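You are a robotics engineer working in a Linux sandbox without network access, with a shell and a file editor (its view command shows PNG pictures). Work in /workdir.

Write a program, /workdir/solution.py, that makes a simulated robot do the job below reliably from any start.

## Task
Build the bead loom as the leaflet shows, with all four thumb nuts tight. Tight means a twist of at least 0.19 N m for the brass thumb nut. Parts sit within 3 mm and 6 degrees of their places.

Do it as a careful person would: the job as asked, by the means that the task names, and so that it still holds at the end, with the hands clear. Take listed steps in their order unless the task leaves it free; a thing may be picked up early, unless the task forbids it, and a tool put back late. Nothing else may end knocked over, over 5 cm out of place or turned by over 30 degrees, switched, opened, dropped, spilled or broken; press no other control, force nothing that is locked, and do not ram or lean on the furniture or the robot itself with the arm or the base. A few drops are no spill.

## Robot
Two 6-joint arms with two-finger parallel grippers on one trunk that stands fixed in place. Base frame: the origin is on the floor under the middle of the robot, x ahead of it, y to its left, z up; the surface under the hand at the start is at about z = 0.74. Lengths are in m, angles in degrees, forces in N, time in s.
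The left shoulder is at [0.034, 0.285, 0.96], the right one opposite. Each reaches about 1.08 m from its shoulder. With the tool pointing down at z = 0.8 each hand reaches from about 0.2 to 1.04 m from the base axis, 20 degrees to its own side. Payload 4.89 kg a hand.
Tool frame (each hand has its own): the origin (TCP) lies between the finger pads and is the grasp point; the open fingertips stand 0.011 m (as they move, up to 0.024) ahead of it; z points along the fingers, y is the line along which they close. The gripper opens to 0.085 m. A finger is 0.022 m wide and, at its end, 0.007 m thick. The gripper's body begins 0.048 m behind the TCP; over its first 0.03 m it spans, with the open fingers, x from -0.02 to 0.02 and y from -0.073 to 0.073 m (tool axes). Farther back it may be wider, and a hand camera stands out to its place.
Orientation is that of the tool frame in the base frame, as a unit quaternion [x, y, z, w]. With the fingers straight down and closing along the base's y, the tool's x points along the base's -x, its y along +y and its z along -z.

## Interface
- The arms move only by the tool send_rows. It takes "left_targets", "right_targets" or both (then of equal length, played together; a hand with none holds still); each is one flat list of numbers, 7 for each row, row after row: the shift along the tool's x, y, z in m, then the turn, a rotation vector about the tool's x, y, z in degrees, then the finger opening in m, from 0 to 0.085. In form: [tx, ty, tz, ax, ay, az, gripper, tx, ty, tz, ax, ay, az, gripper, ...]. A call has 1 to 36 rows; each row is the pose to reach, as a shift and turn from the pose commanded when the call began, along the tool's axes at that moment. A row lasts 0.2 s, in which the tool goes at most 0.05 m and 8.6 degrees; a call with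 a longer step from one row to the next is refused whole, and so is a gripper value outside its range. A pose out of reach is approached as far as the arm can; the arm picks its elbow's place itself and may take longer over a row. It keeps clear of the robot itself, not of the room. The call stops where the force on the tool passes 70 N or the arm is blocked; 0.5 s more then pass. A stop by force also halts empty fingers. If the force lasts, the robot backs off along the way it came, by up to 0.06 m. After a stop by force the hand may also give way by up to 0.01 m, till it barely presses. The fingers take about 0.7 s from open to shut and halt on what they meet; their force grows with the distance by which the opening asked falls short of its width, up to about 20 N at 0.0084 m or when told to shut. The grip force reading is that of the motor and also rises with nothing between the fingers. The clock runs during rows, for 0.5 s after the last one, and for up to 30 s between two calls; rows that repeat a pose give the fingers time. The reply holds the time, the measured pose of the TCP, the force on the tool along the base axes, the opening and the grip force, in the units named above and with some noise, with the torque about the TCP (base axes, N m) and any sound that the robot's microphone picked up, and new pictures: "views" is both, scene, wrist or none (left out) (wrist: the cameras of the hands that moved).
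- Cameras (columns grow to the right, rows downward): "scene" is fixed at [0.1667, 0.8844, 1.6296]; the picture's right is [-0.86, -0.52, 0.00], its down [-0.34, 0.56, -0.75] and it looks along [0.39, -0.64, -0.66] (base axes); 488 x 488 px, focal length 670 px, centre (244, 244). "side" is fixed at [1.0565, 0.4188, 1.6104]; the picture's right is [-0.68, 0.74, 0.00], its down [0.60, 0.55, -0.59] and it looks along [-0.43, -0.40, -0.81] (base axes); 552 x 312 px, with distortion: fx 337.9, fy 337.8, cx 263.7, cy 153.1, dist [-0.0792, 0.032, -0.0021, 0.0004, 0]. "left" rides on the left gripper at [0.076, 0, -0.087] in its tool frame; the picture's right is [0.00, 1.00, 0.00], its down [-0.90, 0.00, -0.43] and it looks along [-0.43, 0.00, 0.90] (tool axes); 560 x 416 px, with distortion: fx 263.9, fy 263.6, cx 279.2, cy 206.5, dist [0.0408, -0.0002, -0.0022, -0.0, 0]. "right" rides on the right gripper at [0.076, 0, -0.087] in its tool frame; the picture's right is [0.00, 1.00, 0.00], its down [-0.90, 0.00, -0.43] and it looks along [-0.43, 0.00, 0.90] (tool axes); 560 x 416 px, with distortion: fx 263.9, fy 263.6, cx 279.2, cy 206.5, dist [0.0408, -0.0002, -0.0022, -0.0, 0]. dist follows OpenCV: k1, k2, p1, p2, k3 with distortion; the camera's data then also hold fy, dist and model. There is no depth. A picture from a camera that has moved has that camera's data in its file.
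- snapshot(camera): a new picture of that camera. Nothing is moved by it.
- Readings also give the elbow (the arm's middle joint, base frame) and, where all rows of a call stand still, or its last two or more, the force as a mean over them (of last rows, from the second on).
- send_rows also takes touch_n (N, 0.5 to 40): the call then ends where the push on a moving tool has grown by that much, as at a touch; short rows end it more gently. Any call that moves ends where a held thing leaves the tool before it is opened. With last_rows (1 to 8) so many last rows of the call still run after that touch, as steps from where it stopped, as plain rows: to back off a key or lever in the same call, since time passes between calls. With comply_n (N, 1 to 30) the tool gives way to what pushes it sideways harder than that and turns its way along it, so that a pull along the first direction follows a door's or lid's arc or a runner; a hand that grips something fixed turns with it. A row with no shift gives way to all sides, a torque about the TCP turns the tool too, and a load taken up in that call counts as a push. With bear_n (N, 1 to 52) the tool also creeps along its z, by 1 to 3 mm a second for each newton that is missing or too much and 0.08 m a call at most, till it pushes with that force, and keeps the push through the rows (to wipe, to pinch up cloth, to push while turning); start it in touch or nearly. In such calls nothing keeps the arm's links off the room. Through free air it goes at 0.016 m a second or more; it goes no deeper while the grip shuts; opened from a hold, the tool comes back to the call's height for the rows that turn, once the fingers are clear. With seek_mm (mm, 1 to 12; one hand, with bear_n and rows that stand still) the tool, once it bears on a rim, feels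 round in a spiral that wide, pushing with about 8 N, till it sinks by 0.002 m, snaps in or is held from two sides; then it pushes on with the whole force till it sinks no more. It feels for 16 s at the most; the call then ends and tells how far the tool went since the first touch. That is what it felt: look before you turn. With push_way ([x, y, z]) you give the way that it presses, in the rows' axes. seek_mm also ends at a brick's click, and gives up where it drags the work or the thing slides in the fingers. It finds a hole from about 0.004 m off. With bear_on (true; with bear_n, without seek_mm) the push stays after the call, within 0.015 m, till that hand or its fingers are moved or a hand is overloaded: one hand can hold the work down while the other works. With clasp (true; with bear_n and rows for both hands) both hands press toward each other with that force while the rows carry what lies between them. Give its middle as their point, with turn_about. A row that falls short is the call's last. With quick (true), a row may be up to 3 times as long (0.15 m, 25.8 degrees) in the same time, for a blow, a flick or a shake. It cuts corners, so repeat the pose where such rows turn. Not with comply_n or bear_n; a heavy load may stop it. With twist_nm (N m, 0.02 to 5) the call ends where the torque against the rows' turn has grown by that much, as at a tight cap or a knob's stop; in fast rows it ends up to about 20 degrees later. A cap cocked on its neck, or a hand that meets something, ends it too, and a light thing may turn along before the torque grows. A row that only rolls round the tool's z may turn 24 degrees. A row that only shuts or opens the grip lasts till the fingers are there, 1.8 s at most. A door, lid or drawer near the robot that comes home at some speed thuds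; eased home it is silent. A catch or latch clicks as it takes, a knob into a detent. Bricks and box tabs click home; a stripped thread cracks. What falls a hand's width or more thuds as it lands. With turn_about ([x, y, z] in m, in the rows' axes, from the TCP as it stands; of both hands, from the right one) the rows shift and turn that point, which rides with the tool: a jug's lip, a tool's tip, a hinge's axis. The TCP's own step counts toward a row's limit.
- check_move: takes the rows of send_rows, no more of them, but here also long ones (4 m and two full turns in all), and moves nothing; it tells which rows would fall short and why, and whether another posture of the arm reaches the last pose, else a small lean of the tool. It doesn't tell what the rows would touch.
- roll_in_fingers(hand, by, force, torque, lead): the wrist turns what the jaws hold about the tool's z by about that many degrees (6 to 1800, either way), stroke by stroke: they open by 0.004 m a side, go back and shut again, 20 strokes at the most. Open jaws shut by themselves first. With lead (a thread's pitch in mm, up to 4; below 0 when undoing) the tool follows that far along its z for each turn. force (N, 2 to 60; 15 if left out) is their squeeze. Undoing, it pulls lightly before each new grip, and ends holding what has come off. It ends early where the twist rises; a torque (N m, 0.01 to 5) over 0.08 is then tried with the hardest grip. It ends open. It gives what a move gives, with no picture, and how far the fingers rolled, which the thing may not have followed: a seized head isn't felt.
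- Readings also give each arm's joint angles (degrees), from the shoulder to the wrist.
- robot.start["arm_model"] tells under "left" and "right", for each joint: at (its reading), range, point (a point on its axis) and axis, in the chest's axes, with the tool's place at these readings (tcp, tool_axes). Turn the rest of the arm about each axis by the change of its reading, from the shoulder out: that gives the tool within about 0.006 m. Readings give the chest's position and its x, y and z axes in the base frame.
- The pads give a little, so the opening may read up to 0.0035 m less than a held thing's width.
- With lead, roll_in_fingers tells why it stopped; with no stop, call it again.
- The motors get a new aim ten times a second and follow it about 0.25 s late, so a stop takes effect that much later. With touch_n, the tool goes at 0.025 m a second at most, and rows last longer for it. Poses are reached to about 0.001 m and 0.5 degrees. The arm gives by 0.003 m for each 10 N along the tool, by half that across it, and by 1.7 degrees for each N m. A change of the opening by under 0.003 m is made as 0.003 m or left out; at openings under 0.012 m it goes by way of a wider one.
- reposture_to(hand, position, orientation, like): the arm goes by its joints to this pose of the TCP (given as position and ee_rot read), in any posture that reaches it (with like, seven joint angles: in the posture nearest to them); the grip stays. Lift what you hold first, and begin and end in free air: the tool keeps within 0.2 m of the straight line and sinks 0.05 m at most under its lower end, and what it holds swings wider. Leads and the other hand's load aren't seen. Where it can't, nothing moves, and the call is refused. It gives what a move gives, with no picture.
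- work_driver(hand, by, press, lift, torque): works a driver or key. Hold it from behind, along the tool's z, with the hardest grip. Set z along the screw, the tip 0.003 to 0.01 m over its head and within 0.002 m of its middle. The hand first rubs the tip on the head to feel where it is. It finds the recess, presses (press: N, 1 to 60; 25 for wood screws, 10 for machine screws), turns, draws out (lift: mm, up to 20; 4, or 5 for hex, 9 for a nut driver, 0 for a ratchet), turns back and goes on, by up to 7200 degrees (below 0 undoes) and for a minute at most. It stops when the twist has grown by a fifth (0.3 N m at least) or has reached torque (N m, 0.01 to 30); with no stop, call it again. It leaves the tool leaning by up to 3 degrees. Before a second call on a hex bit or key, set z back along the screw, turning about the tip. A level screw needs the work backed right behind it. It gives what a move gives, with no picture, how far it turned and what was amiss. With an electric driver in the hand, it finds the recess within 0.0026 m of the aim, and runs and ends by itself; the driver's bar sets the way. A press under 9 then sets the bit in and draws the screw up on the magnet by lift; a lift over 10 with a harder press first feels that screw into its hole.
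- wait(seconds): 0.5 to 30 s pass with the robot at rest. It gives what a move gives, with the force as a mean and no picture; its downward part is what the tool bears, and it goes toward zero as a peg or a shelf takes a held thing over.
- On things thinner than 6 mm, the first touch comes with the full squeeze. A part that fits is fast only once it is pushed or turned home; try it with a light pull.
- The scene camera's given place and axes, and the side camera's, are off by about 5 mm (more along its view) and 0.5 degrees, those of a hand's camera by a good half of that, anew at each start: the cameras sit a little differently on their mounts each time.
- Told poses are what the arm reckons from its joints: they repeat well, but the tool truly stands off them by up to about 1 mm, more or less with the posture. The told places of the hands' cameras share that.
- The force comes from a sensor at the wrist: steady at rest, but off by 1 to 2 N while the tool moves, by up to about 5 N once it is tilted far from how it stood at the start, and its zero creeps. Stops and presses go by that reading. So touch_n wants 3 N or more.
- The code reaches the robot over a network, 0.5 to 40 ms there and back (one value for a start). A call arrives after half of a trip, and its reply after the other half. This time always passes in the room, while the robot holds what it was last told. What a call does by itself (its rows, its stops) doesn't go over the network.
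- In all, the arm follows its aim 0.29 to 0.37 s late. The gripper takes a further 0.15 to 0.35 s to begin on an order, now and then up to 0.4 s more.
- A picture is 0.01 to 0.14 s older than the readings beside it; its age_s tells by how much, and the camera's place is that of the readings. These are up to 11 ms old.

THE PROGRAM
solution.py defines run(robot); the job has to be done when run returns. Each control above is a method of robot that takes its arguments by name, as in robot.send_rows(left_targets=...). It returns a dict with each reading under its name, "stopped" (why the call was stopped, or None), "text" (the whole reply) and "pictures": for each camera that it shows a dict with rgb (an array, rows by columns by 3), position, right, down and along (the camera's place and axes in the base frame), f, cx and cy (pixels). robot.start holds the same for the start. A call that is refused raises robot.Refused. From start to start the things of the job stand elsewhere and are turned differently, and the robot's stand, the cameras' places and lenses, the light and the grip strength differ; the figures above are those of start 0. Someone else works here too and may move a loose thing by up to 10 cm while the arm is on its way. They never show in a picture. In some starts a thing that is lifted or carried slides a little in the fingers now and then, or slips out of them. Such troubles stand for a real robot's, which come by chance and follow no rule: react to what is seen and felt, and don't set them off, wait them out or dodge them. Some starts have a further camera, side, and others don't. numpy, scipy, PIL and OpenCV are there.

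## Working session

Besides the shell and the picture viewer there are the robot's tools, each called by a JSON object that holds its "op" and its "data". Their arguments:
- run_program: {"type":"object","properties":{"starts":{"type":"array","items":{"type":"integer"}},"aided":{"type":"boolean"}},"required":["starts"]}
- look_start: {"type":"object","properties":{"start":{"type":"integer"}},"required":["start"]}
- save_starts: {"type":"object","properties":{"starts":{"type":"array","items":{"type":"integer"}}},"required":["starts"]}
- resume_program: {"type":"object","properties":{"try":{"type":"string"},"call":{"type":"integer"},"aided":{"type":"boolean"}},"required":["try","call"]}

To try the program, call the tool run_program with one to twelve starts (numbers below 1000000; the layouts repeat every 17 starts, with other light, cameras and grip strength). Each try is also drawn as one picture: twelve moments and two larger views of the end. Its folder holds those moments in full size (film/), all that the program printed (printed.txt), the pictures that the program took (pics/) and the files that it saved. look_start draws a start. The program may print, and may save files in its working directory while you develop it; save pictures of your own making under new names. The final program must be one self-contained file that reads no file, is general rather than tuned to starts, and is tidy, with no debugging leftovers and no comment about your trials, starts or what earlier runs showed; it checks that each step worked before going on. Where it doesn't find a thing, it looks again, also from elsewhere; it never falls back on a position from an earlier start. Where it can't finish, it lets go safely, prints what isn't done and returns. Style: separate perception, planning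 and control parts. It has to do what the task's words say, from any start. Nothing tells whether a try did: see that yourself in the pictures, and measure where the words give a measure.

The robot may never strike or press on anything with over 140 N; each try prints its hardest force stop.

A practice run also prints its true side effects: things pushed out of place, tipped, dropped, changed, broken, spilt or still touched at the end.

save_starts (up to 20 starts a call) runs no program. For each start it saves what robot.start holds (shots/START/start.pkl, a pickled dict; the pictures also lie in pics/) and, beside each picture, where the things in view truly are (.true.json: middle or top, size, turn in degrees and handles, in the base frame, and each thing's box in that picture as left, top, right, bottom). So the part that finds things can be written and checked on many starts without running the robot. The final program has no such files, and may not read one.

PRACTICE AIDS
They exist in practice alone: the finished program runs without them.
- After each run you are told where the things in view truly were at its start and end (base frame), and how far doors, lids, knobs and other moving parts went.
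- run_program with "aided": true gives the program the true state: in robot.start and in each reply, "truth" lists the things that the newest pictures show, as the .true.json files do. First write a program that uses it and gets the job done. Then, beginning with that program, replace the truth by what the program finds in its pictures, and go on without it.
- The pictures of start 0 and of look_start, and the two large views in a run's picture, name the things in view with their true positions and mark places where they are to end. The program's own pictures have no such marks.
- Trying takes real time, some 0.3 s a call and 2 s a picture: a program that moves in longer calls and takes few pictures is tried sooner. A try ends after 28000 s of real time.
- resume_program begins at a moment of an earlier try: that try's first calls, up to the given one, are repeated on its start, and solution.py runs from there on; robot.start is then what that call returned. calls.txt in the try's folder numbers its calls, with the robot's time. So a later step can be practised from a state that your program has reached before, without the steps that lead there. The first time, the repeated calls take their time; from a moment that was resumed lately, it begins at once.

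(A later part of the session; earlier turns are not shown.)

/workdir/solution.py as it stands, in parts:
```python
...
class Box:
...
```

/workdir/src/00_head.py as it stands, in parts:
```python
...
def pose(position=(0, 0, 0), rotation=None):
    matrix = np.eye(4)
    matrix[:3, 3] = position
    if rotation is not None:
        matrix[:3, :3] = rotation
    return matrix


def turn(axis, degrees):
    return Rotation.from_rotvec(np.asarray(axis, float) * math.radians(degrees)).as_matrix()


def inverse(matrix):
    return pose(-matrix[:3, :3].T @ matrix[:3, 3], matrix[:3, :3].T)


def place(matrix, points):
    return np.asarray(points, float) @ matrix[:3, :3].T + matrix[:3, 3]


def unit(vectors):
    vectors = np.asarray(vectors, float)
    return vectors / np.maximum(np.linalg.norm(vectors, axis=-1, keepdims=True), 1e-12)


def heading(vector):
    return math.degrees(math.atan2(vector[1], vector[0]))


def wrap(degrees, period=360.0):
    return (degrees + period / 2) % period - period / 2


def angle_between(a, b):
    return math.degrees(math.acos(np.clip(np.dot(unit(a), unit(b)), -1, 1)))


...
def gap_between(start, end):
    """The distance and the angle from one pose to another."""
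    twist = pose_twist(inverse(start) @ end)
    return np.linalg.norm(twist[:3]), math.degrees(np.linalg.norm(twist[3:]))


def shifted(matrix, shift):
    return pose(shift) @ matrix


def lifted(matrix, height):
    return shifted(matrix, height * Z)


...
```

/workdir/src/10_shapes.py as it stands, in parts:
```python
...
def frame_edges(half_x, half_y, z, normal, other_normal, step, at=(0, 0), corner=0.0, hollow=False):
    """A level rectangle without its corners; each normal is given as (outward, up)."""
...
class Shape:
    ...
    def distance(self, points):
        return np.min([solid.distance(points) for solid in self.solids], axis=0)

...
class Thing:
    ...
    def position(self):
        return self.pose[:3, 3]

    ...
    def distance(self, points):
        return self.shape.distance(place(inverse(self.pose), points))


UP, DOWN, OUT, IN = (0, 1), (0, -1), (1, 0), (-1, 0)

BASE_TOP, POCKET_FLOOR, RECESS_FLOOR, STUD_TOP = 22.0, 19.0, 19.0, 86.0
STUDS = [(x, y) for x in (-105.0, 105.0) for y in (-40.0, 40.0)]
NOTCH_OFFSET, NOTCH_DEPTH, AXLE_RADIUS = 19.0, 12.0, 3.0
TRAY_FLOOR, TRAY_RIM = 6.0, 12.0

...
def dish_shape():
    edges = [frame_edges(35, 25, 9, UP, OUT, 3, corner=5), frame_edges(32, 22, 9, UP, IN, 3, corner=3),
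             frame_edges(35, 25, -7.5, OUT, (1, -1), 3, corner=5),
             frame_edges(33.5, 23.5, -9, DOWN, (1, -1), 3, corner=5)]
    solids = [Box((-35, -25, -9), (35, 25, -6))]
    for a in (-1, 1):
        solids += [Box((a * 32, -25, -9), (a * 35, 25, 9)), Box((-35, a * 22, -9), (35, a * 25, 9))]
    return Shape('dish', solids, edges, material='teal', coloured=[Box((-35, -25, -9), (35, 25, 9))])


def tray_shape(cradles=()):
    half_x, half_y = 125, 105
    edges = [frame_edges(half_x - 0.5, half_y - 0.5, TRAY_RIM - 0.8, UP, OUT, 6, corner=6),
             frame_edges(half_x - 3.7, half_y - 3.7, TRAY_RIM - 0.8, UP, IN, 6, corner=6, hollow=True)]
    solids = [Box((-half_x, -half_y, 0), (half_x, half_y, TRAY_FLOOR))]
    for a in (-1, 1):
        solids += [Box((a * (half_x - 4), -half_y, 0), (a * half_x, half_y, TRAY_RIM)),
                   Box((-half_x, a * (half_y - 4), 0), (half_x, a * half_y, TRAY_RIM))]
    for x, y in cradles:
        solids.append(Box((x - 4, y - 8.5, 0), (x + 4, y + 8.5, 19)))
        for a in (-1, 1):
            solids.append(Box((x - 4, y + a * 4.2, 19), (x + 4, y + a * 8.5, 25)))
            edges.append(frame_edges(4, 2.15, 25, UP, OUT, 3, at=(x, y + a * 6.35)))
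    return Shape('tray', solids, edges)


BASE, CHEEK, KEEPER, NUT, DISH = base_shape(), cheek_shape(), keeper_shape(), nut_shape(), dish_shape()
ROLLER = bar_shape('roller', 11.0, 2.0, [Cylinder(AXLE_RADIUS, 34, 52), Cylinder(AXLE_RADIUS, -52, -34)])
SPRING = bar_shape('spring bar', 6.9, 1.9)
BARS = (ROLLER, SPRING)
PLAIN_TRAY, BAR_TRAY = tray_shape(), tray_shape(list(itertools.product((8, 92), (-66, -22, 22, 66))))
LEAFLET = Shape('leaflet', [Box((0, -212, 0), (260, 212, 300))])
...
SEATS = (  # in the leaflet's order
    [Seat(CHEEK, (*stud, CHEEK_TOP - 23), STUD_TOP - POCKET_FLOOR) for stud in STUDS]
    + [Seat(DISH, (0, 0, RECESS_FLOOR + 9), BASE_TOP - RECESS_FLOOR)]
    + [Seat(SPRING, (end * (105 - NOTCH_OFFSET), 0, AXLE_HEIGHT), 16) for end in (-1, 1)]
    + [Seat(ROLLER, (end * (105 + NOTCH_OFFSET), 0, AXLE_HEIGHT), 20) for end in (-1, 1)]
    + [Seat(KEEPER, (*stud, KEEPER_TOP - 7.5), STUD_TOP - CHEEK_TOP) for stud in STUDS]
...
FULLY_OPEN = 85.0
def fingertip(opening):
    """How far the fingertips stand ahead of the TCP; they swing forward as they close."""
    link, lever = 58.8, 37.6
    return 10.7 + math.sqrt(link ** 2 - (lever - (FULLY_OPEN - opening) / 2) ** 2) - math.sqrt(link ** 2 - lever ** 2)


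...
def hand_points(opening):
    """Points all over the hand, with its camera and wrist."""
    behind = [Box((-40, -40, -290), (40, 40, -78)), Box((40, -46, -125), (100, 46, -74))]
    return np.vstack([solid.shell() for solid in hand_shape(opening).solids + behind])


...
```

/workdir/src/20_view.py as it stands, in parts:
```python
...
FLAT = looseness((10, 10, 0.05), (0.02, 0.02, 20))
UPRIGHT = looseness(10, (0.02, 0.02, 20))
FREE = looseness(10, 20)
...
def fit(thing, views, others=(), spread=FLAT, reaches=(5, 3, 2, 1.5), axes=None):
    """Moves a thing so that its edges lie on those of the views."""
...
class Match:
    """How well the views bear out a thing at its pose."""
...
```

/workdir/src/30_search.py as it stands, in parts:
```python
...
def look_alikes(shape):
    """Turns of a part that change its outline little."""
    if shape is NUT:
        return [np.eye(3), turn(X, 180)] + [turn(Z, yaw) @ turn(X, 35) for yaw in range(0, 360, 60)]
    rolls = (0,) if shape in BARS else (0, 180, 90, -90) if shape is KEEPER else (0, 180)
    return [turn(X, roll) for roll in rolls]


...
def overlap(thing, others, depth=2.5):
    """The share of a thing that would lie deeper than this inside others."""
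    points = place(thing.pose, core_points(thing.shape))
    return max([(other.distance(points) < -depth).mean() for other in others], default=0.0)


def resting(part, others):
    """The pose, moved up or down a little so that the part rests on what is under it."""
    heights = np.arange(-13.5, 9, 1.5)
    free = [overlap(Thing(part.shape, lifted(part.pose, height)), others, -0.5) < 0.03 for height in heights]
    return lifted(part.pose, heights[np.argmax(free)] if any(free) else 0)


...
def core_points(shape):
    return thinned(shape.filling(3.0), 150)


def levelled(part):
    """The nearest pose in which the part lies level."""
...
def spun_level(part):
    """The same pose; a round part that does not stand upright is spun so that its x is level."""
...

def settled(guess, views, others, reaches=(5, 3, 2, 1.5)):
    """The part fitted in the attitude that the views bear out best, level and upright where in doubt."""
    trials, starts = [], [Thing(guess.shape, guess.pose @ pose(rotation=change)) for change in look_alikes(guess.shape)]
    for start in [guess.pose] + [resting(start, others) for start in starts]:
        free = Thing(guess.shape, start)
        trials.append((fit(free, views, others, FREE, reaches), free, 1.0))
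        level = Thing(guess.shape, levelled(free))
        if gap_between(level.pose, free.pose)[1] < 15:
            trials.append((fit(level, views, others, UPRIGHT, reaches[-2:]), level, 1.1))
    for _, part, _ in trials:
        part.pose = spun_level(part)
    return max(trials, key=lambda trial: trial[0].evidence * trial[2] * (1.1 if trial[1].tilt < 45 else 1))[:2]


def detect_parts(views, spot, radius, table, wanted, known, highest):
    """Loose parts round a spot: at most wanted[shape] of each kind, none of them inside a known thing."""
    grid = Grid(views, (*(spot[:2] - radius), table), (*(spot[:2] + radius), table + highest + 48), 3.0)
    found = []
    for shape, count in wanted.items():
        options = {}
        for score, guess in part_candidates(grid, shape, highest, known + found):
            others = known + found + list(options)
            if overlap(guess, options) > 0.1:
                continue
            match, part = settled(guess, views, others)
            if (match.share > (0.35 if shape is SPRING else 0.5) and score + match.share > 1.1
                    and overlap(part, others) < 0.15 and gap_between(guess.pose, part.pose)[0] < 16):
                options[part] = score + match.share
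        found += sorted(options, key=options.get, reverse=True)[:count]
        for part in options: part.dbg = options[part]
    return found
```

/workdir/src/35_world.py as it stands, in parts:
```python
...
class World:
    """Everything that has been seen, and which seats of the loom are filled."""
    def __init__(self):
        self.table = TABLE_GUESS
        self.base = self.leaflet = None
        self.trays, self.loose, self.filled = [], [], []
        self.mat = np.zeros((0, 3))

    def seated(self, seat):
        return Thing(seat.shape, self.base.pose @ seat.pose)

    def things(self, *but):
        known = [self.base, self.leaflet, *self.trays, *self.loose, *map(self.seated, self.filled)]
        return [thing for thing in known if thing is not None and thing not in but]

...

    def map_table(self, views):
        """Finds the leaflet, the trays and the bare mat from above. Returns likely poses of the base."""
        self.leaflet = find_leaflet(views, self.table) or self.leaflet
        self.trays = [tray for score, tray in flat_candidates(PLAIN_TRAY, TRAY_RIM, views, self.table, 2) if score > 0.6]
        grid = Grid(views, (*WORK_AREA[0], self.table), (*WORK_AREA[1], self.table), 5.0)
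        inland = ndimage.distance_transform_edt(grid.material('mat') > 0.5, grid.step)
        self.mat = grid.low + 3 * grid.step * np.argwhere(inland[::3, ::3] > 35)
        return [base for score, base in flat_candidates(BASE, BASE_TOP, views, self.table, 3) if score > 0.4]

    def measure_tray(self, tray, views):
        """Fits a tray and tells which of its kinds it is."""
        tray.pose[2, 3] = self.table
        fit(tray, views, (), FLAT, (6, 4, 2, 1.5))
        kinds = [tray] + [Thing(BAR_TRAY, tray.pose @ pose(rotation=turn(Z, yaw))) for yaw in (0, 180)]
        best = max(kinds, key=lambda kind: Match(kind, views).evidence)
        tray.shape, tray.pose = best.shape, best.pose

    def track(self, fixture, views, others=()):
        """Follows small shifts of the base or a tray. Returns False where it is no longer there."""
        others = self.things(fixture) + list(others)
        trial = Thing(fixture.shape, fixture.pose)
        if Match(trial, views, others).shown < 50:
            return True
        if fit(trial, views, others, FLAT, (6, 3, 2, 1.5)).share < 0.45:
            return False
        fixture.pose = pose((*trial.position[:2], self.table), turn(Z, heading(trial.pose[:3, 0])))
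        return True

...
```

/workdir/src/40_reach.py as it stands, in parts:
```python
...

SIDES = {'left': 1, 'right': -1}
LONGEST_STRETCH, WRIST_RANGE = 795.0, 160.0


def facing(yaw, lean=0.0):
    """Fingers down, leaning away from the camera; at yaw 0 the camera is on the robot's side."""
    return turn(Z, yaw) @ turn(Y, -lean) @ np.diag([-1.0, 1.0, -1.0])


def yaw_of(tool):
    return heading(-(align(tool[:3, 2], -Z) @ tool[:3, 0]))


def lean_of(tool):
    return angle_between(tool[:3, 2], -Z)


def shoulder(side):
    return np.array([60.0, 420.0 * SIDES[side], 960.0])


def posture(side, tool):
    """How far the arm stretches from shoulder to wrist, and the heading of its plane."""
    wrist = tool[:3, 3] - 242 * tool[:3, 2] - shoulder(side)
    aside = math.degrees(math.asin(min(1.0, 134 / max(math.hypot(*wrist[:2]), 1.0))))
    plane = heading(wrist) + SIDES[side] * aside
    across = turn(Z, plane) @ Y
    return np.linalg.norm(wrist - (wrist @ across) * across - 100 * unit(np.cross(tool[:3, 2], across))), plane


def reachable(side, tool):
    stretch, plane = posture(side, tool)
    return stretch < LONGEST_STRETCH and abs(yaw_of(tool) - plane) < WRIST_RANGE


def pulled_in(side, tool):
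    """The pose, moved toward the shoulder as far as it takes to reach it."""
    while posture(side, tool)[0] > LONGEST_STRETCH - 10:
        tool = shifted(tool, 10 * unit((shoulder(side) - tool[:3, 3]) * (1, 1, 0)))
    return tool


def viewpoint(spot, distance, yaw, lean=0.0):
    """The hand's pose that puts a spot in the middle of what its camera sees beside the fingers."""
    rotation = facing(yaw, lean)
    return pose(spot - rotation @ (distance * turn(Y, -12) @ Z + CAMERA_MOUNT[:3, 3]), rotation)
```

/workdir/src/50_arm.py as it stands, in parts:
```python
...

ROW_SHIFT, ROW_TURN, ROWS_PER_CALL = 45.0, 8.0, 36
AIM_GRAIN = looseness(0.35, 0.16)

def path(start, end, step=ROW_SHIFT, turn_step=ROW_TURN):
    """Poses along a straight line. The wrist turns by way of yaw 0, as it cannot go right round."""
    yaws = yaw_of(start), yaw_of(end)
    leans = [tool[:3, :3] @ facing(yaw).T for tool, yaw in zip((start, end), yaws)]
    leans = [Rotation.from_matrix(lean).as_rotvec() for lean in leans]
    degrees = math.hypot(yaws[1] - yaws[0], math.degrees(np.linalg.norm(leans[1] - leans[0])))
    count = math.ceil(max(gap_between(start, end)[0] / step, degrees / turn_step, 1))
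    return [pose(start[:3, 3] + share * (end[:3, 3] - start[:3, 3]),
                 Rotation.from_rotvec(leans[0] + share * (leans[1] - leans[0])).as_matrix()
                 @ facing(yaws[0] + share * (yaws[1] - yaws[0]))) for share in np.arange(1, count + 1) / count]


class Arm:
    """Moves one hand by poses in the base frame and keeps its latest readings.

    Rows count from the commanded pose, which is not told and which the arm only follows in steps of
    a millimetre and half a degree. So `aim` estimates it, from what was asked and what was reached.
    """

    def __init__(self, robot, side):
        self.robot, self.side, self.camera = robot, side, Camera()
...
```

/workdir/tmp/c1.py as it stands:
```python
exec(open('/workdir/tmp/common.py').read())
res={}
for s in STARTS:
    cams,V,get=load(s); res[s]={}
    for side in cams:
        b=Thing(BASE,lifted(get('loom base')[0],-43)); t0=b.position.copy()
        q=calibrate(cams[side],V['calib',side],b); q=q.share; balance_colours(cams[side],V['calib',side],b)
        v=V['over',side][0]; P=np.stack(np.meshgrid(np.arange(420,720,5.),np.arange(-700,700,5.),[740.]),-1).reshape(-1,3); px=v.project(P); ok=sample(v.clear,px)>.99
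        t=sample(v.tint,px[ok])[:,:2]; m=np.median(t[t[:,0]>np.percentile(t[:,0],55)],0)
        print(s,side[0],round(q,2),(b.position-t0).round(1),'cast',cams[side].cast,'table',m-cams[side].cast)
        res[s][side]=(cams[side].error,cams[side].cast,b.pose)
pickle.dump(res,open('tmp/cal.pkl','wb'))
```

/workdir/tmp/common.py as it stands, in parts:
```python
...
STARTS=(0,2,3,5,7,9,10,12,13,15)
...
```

```bash
cd /workdir && python - <<'E'
p='src/10_shapes.py'; s=open(p).read()
s=s.replace("BASE_TOP, POCKET_FLOOR, RECESS_FLOOR, STUD_TOP = 22.0,","BASE_TOP, POCKET_FLOOR, RECESS_FLOOR, STUD_TOP = 23.0,").replace("TRAY_FLOOR, TRAY_RIM = 6.0, 12.0","TRAY_FLOOR, TRAY_RIM = 6.0, 13.0")
a=s.index("    edges = [frame_edges(35, 25, 9"); b=s.index("    solids = [Box((-35, -25, -9)")
s=s[:a]+'''    edges = [frame_edges(35, 25, 8, UP, OUT, 3, corner=5), frame_edges(32, 22, 8.7, UP, IN, 3, corner=3, hollow=True),
             frame_edges(34, 24, -6.8, DOWN, OUT, 3, corner=5)]
'''+s[b:]
s=s.replace("(x + 4, y + a * 8.5, 25)))","(x + 4, y + a * 8.5, 25.5)))").replace("frame_edges(4, 2.15, 25,","frame_edges(4, 2.15, 25.5,")
open(p,'w').write(s)
p='src/30_search.py'; s=open(p).read()
a=s.index('def settled'); b=s.index('def detect_parts')
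s=s[:a]+'''def settled(guess, views, others):
    """The part fitted in the attitude that the views bear out best, level and upright where in doubt."""
    starts = [Thing(guess.shape, guess.pose @ pose(rotation=change)) for change in look_alikes(guess.shape)]
    trials = []
    for start in [guess.pose] + [resting(start, others) for start in starts]:
        free = Thing(guess.shape, start)
        trials.append((fit(free, views, others, FREE), free, 1.0))
        level = Thing(guess.shape, levelled(free))
        if gap_between(level.pose, free.pose)[1] < 15:
            trials.append((fit(level, views, others, UPRIGHT, (2, 1.5)), level, 1.1))

    def merit(trial):
        match, part, favour = trial
        part.pose = spun_level(part)
        return match.evidence * favour * (1.1 if part.tilt < 45 else 1) * (1 - overlap(part, others, 1.5))

    return max(trials, key=merit)[:2]


'''+s[b:]
open(p,'w').write(s)
p='src/35_world.py'; s=open(p).read()
a=s.index('    def measure_tray'); b=s.index('    def track')
s=s[:a]+'''    def measure_tray(self, tray, views):
        """Fits a tray and tells whether, and at which end, it has cradles for the bars."""
        fit(tray, views, (), FLAT, (6, 4, 2, 1.5))
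        ways = [Thing(BAR_TRAY, tray.pose @ pose(rotation=turn(Z, yaw))) for yaw in (0, 180)]
        evidence = [Match(way, views).evidence for way in ways]
        if np.ptp(evidence) > 0.15 * (Match(ways[0], views).shown - Match(tray, views).shown):
            tray.shape, tray.pose = BAR_TRAY, ways[np.argmax(evidence)].pose

'''+s[b:]
open(p,'w').write(s)

p='src/40_reach.py'; s=open(p).read()
a=s.index('def posture'); b=s.index('def pulled_in')
s=s[:a]+'''def posture(side, tool):
    """How far the arm stretches from shoulder to wrist, the heading of its plane, and the wrist's height."""
    wrist = tool[:3, 3] - 242 * tool[:3, 2] - shoulder(side)
    aside = math.degrees(math.asin(min(1.0, 134 / max(math.hypot(*wrist[:2]), 1.0))))
    plane = heading(wrist) + SIDES[side] * aside
    across = turn(Z, plane) @ Y
    joint = wrist - (wrist @ across) * across - 100 * unit(np.cross(tool[:3, 2], across))
    return np.linalg.norm(joint), plane, shoulder(side)[2] + joint[2]


def reachable(side, tool):
    stretch, plane, height = posture(side, tool)
    return (stretch < LONGEST_STRETCH and abs(yaw_of(tool) - plane) < WRIST_RANGE and abs(yaw_of(tool)) < 170
            and -SIDES[side] * plane < FARTHEST_INWARD and height > LOWEST_WRIST)


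def nearer_side(spot):
    return min(SIDES, key=lambda side: np.linalg.norm(spot - shoulder(side)))


def parking(side):
    return pose((430, 520 * SIDES[side], 1060), facing(0))


'''+s[b:]
s=s.replace("LONGEST_STRETCH, WRIST_RANGE = 795.0, 160.0","LONGEST_STRETCH, WRIST_RANGE, FARTHEST_INWARD, LOWEST_WRIST = 795.0, 160.0, 52.0, 860.0")
open(p,'w').write(s)
p='src/50_arm.py'; s=open(p).read()
a=s.index('def path('); b=s.index('class Arm')
g=s[a:b]; s=s[:a]+s[b:]; s=s.replace("ROW_SHIFT, ROW_TURN, ROWS_PER_CALL = 45.0, 8.0, 36","ROWS_PER_CALL = 36"); open(p,'w').write(s)
p='src/40_reach.py'; s=open(p).read()
s=s.replace("SIDES = {'left': 1, 'right': -1}\n","SIDES = {'left': 1, 'right': -1}\nROW_SHIFT, ROW_TURN = 45.0, 8.0\n").replace("def shoulder(",g+"def shoulder(")
open(p,'w').write(s)
E
cat > src/45_plan.py <<'E'


# ============================================================================ planning: grips and moves

CARRY_HEIGHT = 105.0
ROOMY = 2.5
BAD_COST = 60.0

# For each kind: the axes along which the fingers may close on it, and how far they may reach down its sides.
CLOSING_AXES = {CHEEK: [(X, 0), (Y, 1)], KEEPER: [(X, 0), (Y, 1)], DISH: [(Y, 0), (X, 1)],
                SPRING: [(X, 0)], ROLLER: [(X, 0)], NUT: [(turn(Z, yaw) @ X, 0) for yaw in range(0, 180, 15)]}
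BITES = {CHEEK: (20, 11, 7), KEEPER: (8.5, 6.5), DISH: (12, 8), NUT: (11, 8, 6.5),
         SPRING: (14, 11.5, 9.5), ROLLER: (19, 16, 14)}
LEANS = (0, -15, 15, -30, 30, -45, -60)
SPARES = {7.0: 0.0, 4.0: 0.6, 2.0: 2.0}


def clearance(points, things):
    """The least distance from some points to some things, as far as it is under 25."""
    low, high, least = points.min(0), points.max(0), 25.0
    for thing in things:
        if np.linalg.norm(np.clip(thing.position, low, high) - thing.position) < thing.shape.radius + least:
            near = points[np.linalg.norm(points - thing.position, axis=1) < thing.shape.radius + least]
            least = min(least, thing.distance(near).min(initial=least))
    return least


def hand_at(tool, opening):
    return place(tool, hand_points(round(opening)))


def crowding_cost(room):
    return 2 * max(0, ROOMY - room) + 12 * max(0, 0.8 - room)


class Grasp:
    """A way to hold a part: `hold` is the part's pose in the tool frame."""

    def __init__(self, part, rotation, anchor, lean, width, spare, cost):
        lowest = np.array([6 * np.clip(lean / 30, -1, 1), 0, fingertip(width) - 5])
        self.hold = inverse(pose(anchor - rotation @ lowest, rotation)) @ part.pose
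        self.part, self.lean, self.width, self.cost = part, lean, width, cost
        self.opening = min(FULLY_OPEN, width + 2 * spare)

    @property
    def tool(self):
        return self.part.pose @ inverse(self.hold)

    def cost_at(self, tool, obstacles):
        """How crowded the hand is, open and shut, where it takes or leaves the part."""
        part = Thing(self.part.shape, tool @ self.hold)
        return crowding_cost(min(clearance(hand_at(tool, self.opening), obstacles + [part]),
                                 clearance(hand_at(tool, self.width), obstacles)))


def grasps(part):
    """The ways to take a part from above, the plainest first."""
    axes, options = part.pose[:3, :3], []
    corners = part.shape.corners @ axes.T
    for (axis, fuss), sign in itertools.product(CLOSING_AXES[part.shape], (1, -1)):
        closing = sign * axes @ axis
        if abs(closing[2]) > 0.35:
            continue
        down = min((way * side for side in (axes[:, 2], np.cross(axes[:, 2], closing)) for way in (1, -1)),
                   key=lambda direction: direction[2])
        sideways = np.cross(closing, down)
        top, length, width = -(corners @ down).min(), (corners @ sideways).max(), np.ptp(corners @ closing)
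        for lean in LEANS:
            rotation = np.c_[sideways, closing, down] @ turn(Y, -lean)
            plain = fuss + abs(lean) / 10 + lean_of(rotation) / 15 + abs(yaw_of(rotation)) / 200
            for slide, bite, spare in itertools.product((0, -0.2, 0.2, -0.4, 0.4), BITES[part.shape], SPARES):
                cost = plain + 5 * abs(slide) + 0.5 * (BITES[part.shape][0] - bite) + SPARES[spare]
                anchor = part.position + slide * length * sideways + (bite - 5 - top) * down
                options.append((cost, rotation, anchor, lean, width, spare))
    for cost, *rest in sorted(options, key=lambda option: option[0]):
        yield Grasp(part, *rest, cost)


def carrying(tool, table, load=None):
    """The pose, raised till hand and load pass over everything on the table."""
    points = hand_at(tool, 0)
    if load is not None:
        points = np.vstack([points, place(tool @ load.pose, load.shape.corners)])
    return lifted(tool, max(0, table + CARRY_HEIGHT - points[:, 2].min()))


def workable(side, tool, table, load):
    return reachable(side, tool) and reachable(side, carrying(tool, table, load))


class Move:
    """One arm takes a part and leaves it with the hand at `end`: in a seat, or else on the mat."""

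    def __init__(self, side, grasp, end, seat, cost):
        self.side, self.grasp, self.end, self.seat, self.cost = side, grasp, end, seat, cost


def stroke_yaws(side, spot):
    """Where the longest turn of the wrist that screws a nut down begins and ends."""
    plane = posture(side, pose(spot, facing(0)))[1]
    first = min(plane + WRIST_RANGE - 10, 165)
    return first, max(first - 270, -165)


def seating_poses(world, side, seat, hold):
    """The hand's poses that put a held part in a seat."""
    target = world.seated(seat).pose
    if seat.shape is NUT:
        rotation = facing(stroke_yaws(side, target[:3, 3])[0])
        return [pose(target[:3, 3] - rotation @ hold[:3, 3], rotation)]
    return [target @ pose(rotation=turn(seat.shape.up, yaw)) @ inverse(hold) for yaw in (0, 180)]


def squarely_held(hold):
    """Whether a nut sits so in the fingers that the wrist can screw it on."""
    return angle_between(hold[:3, 2], -Z) < 5 and abs(hold[0, 3]) < 3


def best_move(world, part, endings):
    """The cheapest move of a part. endings(side, grasp) gives (cost, pose of the hand, seat or None)."""
    best, obstacles = Move(None, None, None, None, BAD_COST), world.obstacles(part)
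    for grasp in grasps(part):
        if grasp.cost >= best.cost:
            break
        load, taking = Thing(part.shape, grasp.hold), None
        for side in SIDES:
            for extra, end, seat in endings(side, grasp) if workable(side, grasp.tool, world.table, load) else ():
                if taking is None:
                    taking = grasp.cost + grasp.cost_at(grasp.tool, obstacles) + world.misgiving(grasp.tool)
                cost = taking + extra + lean_of(end) / 15 + abs(yaw_of(end)) / 200 + (side != nearer_side(part.position))
                if cost >= best.cost:
                    break
                if workable(side, end, world.table, load):
                    crowding = grasp.cost_at(end, obstacles)
                    best = min(best, Move(side, grasp, end, seat, cost + crowding), key=lambda move: move.cost)
    return best


def move_to_seat(world, part, seat):
    def endings(side, grasp):
        if part.shape is NUT and (part.tilt > 6 or not squarely_held(grasp.hold)):
            return []
        ends = sorted(seating_poses(world, side, seat, grasp.hold), key=lambda end: abs(yaw_of(end)))
        return [(0, end, seat) for end in ends if lean_of(end) < 20]

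    return best_move(world, part, endings)


def free_spots(world, part, helper=None):
    """Places on the mat with room for a part and for the fingers, within a helping arm's reach."""
    room = np.min([thing.distance(world.mat + 8 * Z) for thing in world.things(part)], axis=0)
    spots = [(min(free, part.shape.radius + 45) - 0.02 * np.linalg.norm(spot - part.position), spot)
             for spot, free in zip(world.mat, room) if free > part.shape.radius + 12
             and (helper is None or reachable(helper, pose(spot + (25, 0, 180), facing(0))))]
    return [spot for _, spot in sorted(spots, key=lambda ranked: -ranked[0])]


def setting_down_poses(world, side, load, spots):
    """(cost, pose of the hand) for resting a held part on the mat; the nearer to upright, the cheaper."""
    axes = load.pose[:3, :3].T
    level = axes[np.abs(axes[:, 1]) < 0.7] if load.shape is not NUT else axes[2:]
    face = max(level, key=lambda axis: abs(axis @ unit(axes[2] * (1, 0, 1))))
    square = math.degrees(math.atan2(face[0], face[2]))
    options = []
    for lean in (wrap(square, 90) + quarter for quarter in (0, -90, 90)):
        resting_part = Thing(load.shape, pose(rotation=facing(0, lean)) @ load.pose)
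        tilt = Thing(load.shape, spun_level(resting_part)).tilt
        if not -63 < lean < 33 or load.shape in BARS and abs(resting_part.pose[2, 2]) > 0.5:
            continue
        foot = resting_part.position * (1, 1, 0) + place(resting_part.pose, load.shape.corners)[:, 2].min() * Z
        near = (spot for spot in spots if reachable(side, pose(spot + (25, 0, 180), facing(0))))
        for rank, spot in enumerate(itertools.islice(near, 0, 40, 8)):
            options += [(tilt / 6 + rank / 2 + abs(yaw) / 100, pose(spot - turn(Z, yaw) @ foot, facing(yaw, lean)))
                        for yaw in (0, -45, 45, -90, 90, -135, 135)]
    return sorted(options, key=lambda option: option[0])


def move_to_mat(world, part, helper=None):
    spots, known = free_spots(world, part, helper), {}

    def endings(side, grasp):
        key = side, *grasp.hold.round(1).flat
        if key not in known:
            known[key] = setting_down_poses(world, side, Thing(part.shape, grasp.hold), spots)
        return [(cost, end, None) for cost, end in known[key]]

    return best_move(world, part, endings)


def lying_on(world, part):
    """The loose part, if any, that lifting this one would upset."""
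    for other in world.loose:
        rising = [Thing(part.shape, lifted(part.pose, height)) for height in (4, 8, 12, 16)]
        if other is not part and other.position[2] > part.position[2] \
                and clearance(np.vstack([place(step.pose, core_points(part.shape)) for step in rising]), [other]) < -1:
            return other
    return None


def next_move(world, part, seat):
    """The move that brings a part nearest to its seat: straight there, or else by way of the mat."""
    upper = lying_on(world, part)
    if upper is not None:
        move = move_to_mat(world, upper)
        move.cost += 25
        return move
    direct = move_to_seat(world, part, seat)
    if direct.cost < 12:
        return direct
    relay = move_to_mat(world, part, nearer_side(world.seated(seat).position))
    relay.cost += 10
    return min(direct, relay, key=lambda move: move.cost)


def route(world, side, start, goal, load=None):
    """Waypoints: straight up, across clear of the leaflet, and last to a pose above the goal."""
    ends = [carrying(tool, world.table, load) for tool in (start, goal)]
    for height in (0, 70, 140, 210):
        across = [pulled_in(side, lifted(tool, height)) if height else tool for tool in ends]
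        passed = np.vstack([hand_at(tool, FULLY_OPEN)[::7] for tool in path(*across)[:-1]] + [start[:3, 3]])
        if world.leaflet is None or clearance(passed, [world.leaflet]) > 12:
            break
    return [ends[0], *across, ends[1]] if height else ends


def viewpoints(world, side, spot, distance, yaws, lean):
    """Poses from which to look at a spot, each moved up till it is clear of everything."""
    tools = []
    for yaw in yaws:
        tool = carrying(viewpoint(spot, distance, yaw, lean), world.table)
        while clearance(hand_at(pulled_in(side, tool), FULLY_OPEN), world.things()) < 15:
            tool = shifted(tool, (-15, 0, 15))
        tools.append(pulled_in(side, tool))
    return [tool for tool in tools if reachable(side, tool)]
E
python - <<'E'
p='/workdir/src/35_world.py'; s=open(p).read()
s=s.replace("        self.mat = np.zeros((0, 3))\n","        self.mat, self.failed_grasps = np.zeros((0, 3)), []\n")
s=s.replace("    def map_table",'''    def misgiving(self, tool):
        """A cost for taking hold as in earlier attempts that failed."""
        return 5 * sum(distance < 4 and angle < 12 for distance, angle in
                       (gap_between(tool, failed) for failed in self.failed_grasps))

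    def map_table''')
open(p,'w').write(s)
E
python tmp/c1.py >/dev/null; python tmp/d2.py
cat > tmp/p1.py <<'E'
exec(open('/workdir/tmp/common.py').read())
SH={s.name:s for s in (CHEEK,KEEPER,DISH,SPRING,ROLLER,NUT)}
WS=pickle.load(open('tmp/worlds.pkl','rb'))
for s in (map(int,sys.argv[1:]) if sys.argv[1:] else STARTS):
    d=WS[s]; w=World(); w.base=Thing(BASE,d['base']); w.leaflet=Thing(LEAFLET,d['leaf']); w.mat=d['mat']
    w.trays=[Thing(BAR_TRAY if b else PLAIN_TRAY,p) for b,p in d['trays']]; w.loose=[Thing(SH[n],p) for n,p in d['loose']]
    print(s,end=' '); t0=time.time()
    for seat in SEATS:
        for k in range(4):
            P=[p for p in w.loose if p.shape is seat.shape]
            if not P: print('none',end=' '); break
            t=time.time(); m=min((next_move(w,p,seat) for p in P),key=lambda m:m.cost); t=time.time()-t
            if m.grasp is None: print(seat.shape.name[:2],'FAIL',end=' '); break
            g=m.grasp; print(f"{g.part.shape.name[:2]}{m.side[0].upper()}{'' if m.seat else '>mat'}:{m.cost:.0f}"+(f"l{g.lean}" if g.lean else '')+('f' if g.part.shape in (CHEEK,KEEPER) and g.width<20 else '')+(f"({t:.0f}s)" if t>3 else ''),end=' ')
            if m.seat: w.loose.remove(g.part); w.filled.append(seat); break
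            g.part.pose=m.end@g.hold; g.part.pose=spun_level(g.part)
    print(round(time.time()-t0))
E
timeout 550 python tmp/p1.py
```

```text
0 T0.70 T0.72B di(181 e2) sp(140 e2) sp(127 e2) ro(146 e1) ro(140 e2) miss [] 13
2 T0.87 T0.72B sp(139 e3) sp(131 e2 t12) ro(146 e1) ro(135 e2) miss [] 15
3 T0.74B T0.82 sp(149 e1) sp(138 e1) ro(156 e1) ro(155 e1) miss [] 15
5 T0.64 T0.75B sp(142 e2) sp(136 e2) ro(147 e1) ro(144 e1) nu(173 e123 t41) nu(172 e1 t42) miss [] 15
7 T0.86 T0.72B sp(139 e2) sp(138 e3) ro(138 e1) ro(137 e1) nu(164 e2 t14) miss [] 16
9 T0.72B T0.87 sp(152 e4) sp(133 e2) ro(164 e1) ro(158 e2) nu(172 e149 t34) miss ['cheek'] 12
10 T0.85 T0.74B sp(135 e3) sp(132 e2) ro(129 e2) ro(120 e2) nu(170 e130 t35) nu(166 e119 t34) miss [] 13
12 T0.64 T0.73B di(181 e1 t5) sp(134 e4 t9) sp(128 e1) ro(133 e1) nu(147 e1 t10) miss ['roller'] 16
13 T0.87 T0.70B sp(129 e2) sp(124 e1) ro(134 e1) ro(128 e1) nu(168 e192 t34) nu(163 e1 t33) miss [] 13
15 T0.80 T0.68 sp(146 e1) sp(144 e2) ro(161 e1) ro(153 e1) nu(170 e135 t30) miss [] 13
Still running in the background as job /tmp/bash_jobs.1000/3e5f9df05549 (pid 3227).
```

```bash
cd /workdir && kill -- -$(cat /tmp/bash_jobs.1000/3e5f9df05549/pid); python - <<'E'
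p='src/45_plan.py'; s=open(p).read()
a=s.index('def grasps(part)'); b=s.index('def carrying')
s=s[:a]+'''def grasp_families(part):
    """The ways to take a part from above: one list for each attitude of the hand, the plainest first."""
    axes, bites = part.pose[:3, :3], BITES[part.shape]
    corners = part.shape.corners @ axes.T
    variants = sorted((5 * abs(slide) + 0.5 * (bites[0] - bite) + SPARES[spare], slide, bite, spare)
                      for slide, bite, spare in itertools.product((0, -0.2, 0.2, -0.4, 0.4), bites, SPARES))
    for (axis, fuss), sign in itertools.product(CLOSING_AXES[part.shape], (1, -1)):
        closing = sign * axes @ axis
        if abs(closing[2]) > 0.35:
            continue
        down = min((way * side for side in (axes[:, 2], np.cross(axes[:, 2], closing)) for way in (1, -1)),
                   key=lambda direction: direction[2])
        sideways = np.cross(closing, down)
        top, length, width = -(corners @ down).min(), (corners @ sideways).max(), np.ptp(corners @ closing)
        for lean in LEANS:
            rotation = np.c_[sideways, closing, down] @ turn(Y, -lean)
            plain = fuss + abs(lean) / 10 + lean_of(rotation) / 15 + abs(yaw_of(rotation)) / 200
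            yield [Grasp(part, rotation, part.position + slide * length * sideways + (bite - 5 - top) * down,
                         lean, width, spare, plain + cost) for cost, slide, bite, spare in variants]


'''+s[b:]
a=s.index('def seating_poses'); b=s.index('def lying_on')
s=s[:a]+'''def seat_targets(world, side, seat, hold):
    """The poses in which a held part may go into a seat, the handiest first."""
    target = world.seated(seat).pose
    if seat.shape is NUT:
        return [pose(target[:3, 3], facing(stroke_yaws(side, target[:3, 3])[0]) @ hold[:3, :3])]
    return sorted((target @ pose(rotation=turn(seat.shape.up, yaw)) for yaw in (0, 180)),
                  key=lambda way: abs(yaw_of(way @ inverse(hold))))


def squarely_held(hold):
    """Whether a nut sits so in the fingers that the wrist can screw it on."""
    return angle_between(hold[:3, 2], -Z) < 5 and abs(hold[0, 3]) < 3


def free_spots(world, part, sides):
    """A few places on the mat that these arms reach, with room for a part and for the fingers."""
    room = np.min([thing.distance(world.mat + 8 * Z) for thing in world.things(part)], axis=0)
    merit = np.minimum(room, part.shape.radius + 45) - 0.02 * np.linalg.norm(world.mat - part.position, axis=1)
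    spots = []
    for index in np.argsort(-merit):
        spot = world.mat[index]
        if room[index] > part.shape.radius + 12 and all(np.linalg.norm(spot - other) > 50 for other in spots) \\
                and all(reachable(side, pose(spot + (25, 0, 180), facing(0))) for side in sides):
            spots.append(spot)
    return spots[:4]


def mat_targets(load, spots):
    """(cost, pose) for resting a held part on the mat; the nearer to upright it comes, the cheaper."""
    face = load.pose[:3, 2] if abs(load.pose[1, 2]) < 0.7 else load.pose[:3, 0]
    square = wrap(math.degrees(math.atan2(face[0], face[2])), 90)
    targets = []
    for lean in (square, square - 90, square + 90):
        part = Thing(load.shape, pose(rotation=facing(0, lean) @ load.pose[:3, :3]))
        part.pose = levelled(part)
        if -63 < lean < 33 and not (load.shape in BARS and abs((facing(0, lean) @ load.pose[:3, 2])[2]) > 0.5):
            cost = Thing(load.shape, spun_level(part)).tilt / 5 + abs(lean) / 15
            height = -place(part.pose, load.shape.corners)[:, 2].min()
            for yaw in (0, -45, 45, -90, 90, -135, 135):
                rotation = turn(Z, yaw) @ part.pose[:3, :3]
                targets += [(cost + rank / 2 + abs(yaw) / 100, pose(spot + height * Z, rotation))
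                            for rank, spot in enumerate(spots)]
    return targets


def best_move(world, part, seat, targets):
    """The cheapest move of a part; targets(side, hold) gives the (cost, pose) in which it may be left."""
    options, obstacles = [], world.obstacles(part)
    for family in grasp_families(part):
        plainest = family[0]
        for side in SIDES:
            if workable(side, plainest.tool, world.table, Thing(part.shape, plainest.hold)):
                options += [(plainest.cost + cost + (side != nearer_side(part.position)), side, family, target)
                            for cost, target in targets(side, plainest.hold)]
    taking = functools.cache(lambda grasp: grasp.cost_at(grasp.tool, obstacles) + world.misgiving(grasp.tool))
    best = Move(None, None, None, None, BAD_COST)
    for least, side, family, target in sorted(options, key=lambda option: option[0]):
        for grasp in family:
            cost, end = least + grasp.cost - family[0].cost, target @ inverse(grasp.hold)
            if cost > best.cost - 0.5:
                break
            if cost + taking(grasp) < best.cost and (seat is None or part.shape is not NUT or squarely_held(grasp.hold)):
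                if not workable(side, end, world.table, Thing(part.shape, grasp.hold)):
                    break
                move = Move(side, grasp, target, seat, cost + taking(grasp) + grasp.cost_at(end, obstacles))
                best = min(best, move, key=lambda candidate: candidate.cost)
    return best


def move_to_seat(world, part, seat):
    def targets(side, hold):
        if part.shape is NUT and (part.tilt > 6 or not squarely_held(hold)):
            return []
        ends = [(target, target @ inverse(hold)) for target in seat_targets(world, side, seat, hold)]
        return [(lean_of(end) / 2 + abs(yaw_of(end)) / 200, target) for target, end in ends if lean_of(end) < 20]

    return best_move(world, part, seat, targets)


def move_to_mat(world, part, *helpers):
    spots = {side: free_spots(world, part, (side, *helpers)) for side in SIDES}
    return best_move(world, part, None, lambda side, hold: mat_targets(Thing(part.shape, hold), spots[side]))


'''+s[b:]
s=s.replace('''    """One arm takes a part and leaves it with the hand at `end`: in a seat, or else on the mat."""

    def __init__(self, side, grasp, end, seat, cost):
        self.side, self.grasp, self.end, self.seat, self.cost = side, grasp, end, seat, cost''','''    """One arm takes a part and leaves it at a target pose: in a seat, or else on the mat."""

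    def __init__(self, side, grasp, target, seat, cost):
        self.side, self.grasp, self.target, self.seat, self.cost = side, grasp, target, seat, cost''')
open(p,'w').write(s)
p='src/35_world.py'; s=open(p).read()
s=s.replace('''        fit(tray, views, (), FLAT, (6, 4, 2, 1.5))
''','''        trials = [Thing(PLAIN_TRAY, tray.pose @ pose((x, y, 0))) for x, y in itertools.product((-4, 0, 4), repeat=2)]
        tray.pose = max(trials, key=lambda trial: fit(trial, views, (), FLAT, (4, 2, 1.5)).share).pose
''')
open(p,'w').write(s)
E
sed -i 's/g.part.pose=m.end@g.hold;/g.part.pose=m.target;/' tmp/p1.py; (python tmp/d2.py | cut -c1-16 | paste - - - - -) ; timeout 300 python -u tmp/p1.py
```

```text
0 T0.85 T0.73B d	2 T0.87 T0.72B s	3 T0.74B T0.82 s	5 T0.87 T0.75B s	7 T0.87 T0.72B s
9 T0.72B T0.87 s	10 T0.85 T0.74B 	12 T0.86 T0.73B 	13 T0.87 T0.70B 	15 T0.80 T0.72B 
0 chL:0 chL:0 chL:0 chL:10l15 diR:1 spR:3 spR:3 roR:1 roR:1 keL:1 keL:1 keL:1 keL:11l15 nuR:1 nuR:1 nuR:1 nuR:1 6
2 chL:0 chL:0 chL:0 chL:10l15 diR:2 spR:0 spR:2 roR:1 roR:4 keL:1 keL:1 keL:1 keL:11l15 nuR:1 nuR:1 nuR:1 nuR:1 5
3 chL:0 chL:0 chR:1 chL>mat:10 chR:0 diR:1 spR:0 spR:4 roR:1 roR:1 keL:1 keL:1 keR:2 keL>mat:10 keR:1 nuR:1(11s) nuR:1(11s) nuR:1(11s) nuR:2(7s) 44
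5 chL:0 chL:0 chL:0 chL:0 diR:2 spR:0 spR:0 roR:1 roR:1 keL:1 keL:1 keL:1 keL:1 nuR:2(5s) nuR:2(5s) nuR>mat:15(4s) nuR:1 nuR>mat:15 nuR:1 21
7 chL:0 chL:0 chR:1 chR:1 diR:1 spR:1 spR:3 roR:1 roR:4 keL:1 keL:1 keL:11l15 keL>mat:10 keR:2 nuR:1(10s) nuR:1(10s) nuR:1(10s) nuR>mat:14(10s) nuR:1 43
9 chL:0 chL:0 chL:0 none diR:1 spR:0 spR:2 roR:1 roR:1 keL:1 keL:1 keL:1 keL:0 nuR:1(9s) nuR:1(9s) nuR:4(8s) nuR>mat:15 nuR:1 31
10 chL:0 chL:0 chL:0 chL:0 diR:1 spR:0 spR:4 roR:1 roR:1 keL:1 keL:1 keL:1 keL:1 nuR:2(13s) nuR:2(8s) nuR>mat:15(7s) nuR:1(4s) nuR>mat:16(4s) nuR:1 40
12 chL:0 chL:0 chL:0 chL:10l15 diR:3 spR:12l15 spR:41(5s) roR:11l15 none keL:1 keL:1 keL:1 keL:1 nuL:2(4s) nuL:2(4s) nuR:1 nuR>mat:13 nuR:1 20
13 chL:0 chL:10l15 chL:10l15 chR:11l15 diR:1 spR:0 spR:0 roR:11l15 roR:1 keL:1 keL:1 keL:11l15 keL>mat:10 keR:2 nuR:1(6s) nuR>mat:10(7s) nuL:2(6s) nuR>mat:15(6s) nuR:1(4s) nuR>mat:16(4s) nuR:1 35
15 chL:0 chL:0 chL:0 chR:1 diR:1 spR:0 spR:0 roR:1 roR:1 keL:1 keL:1 keL:1 keL:1 nuR:1(11s) nuR:1(4s) nuR:1(4s) nuR>mat:15(3s) nuR:1 24bash: kill: (-3227) - No such process
```

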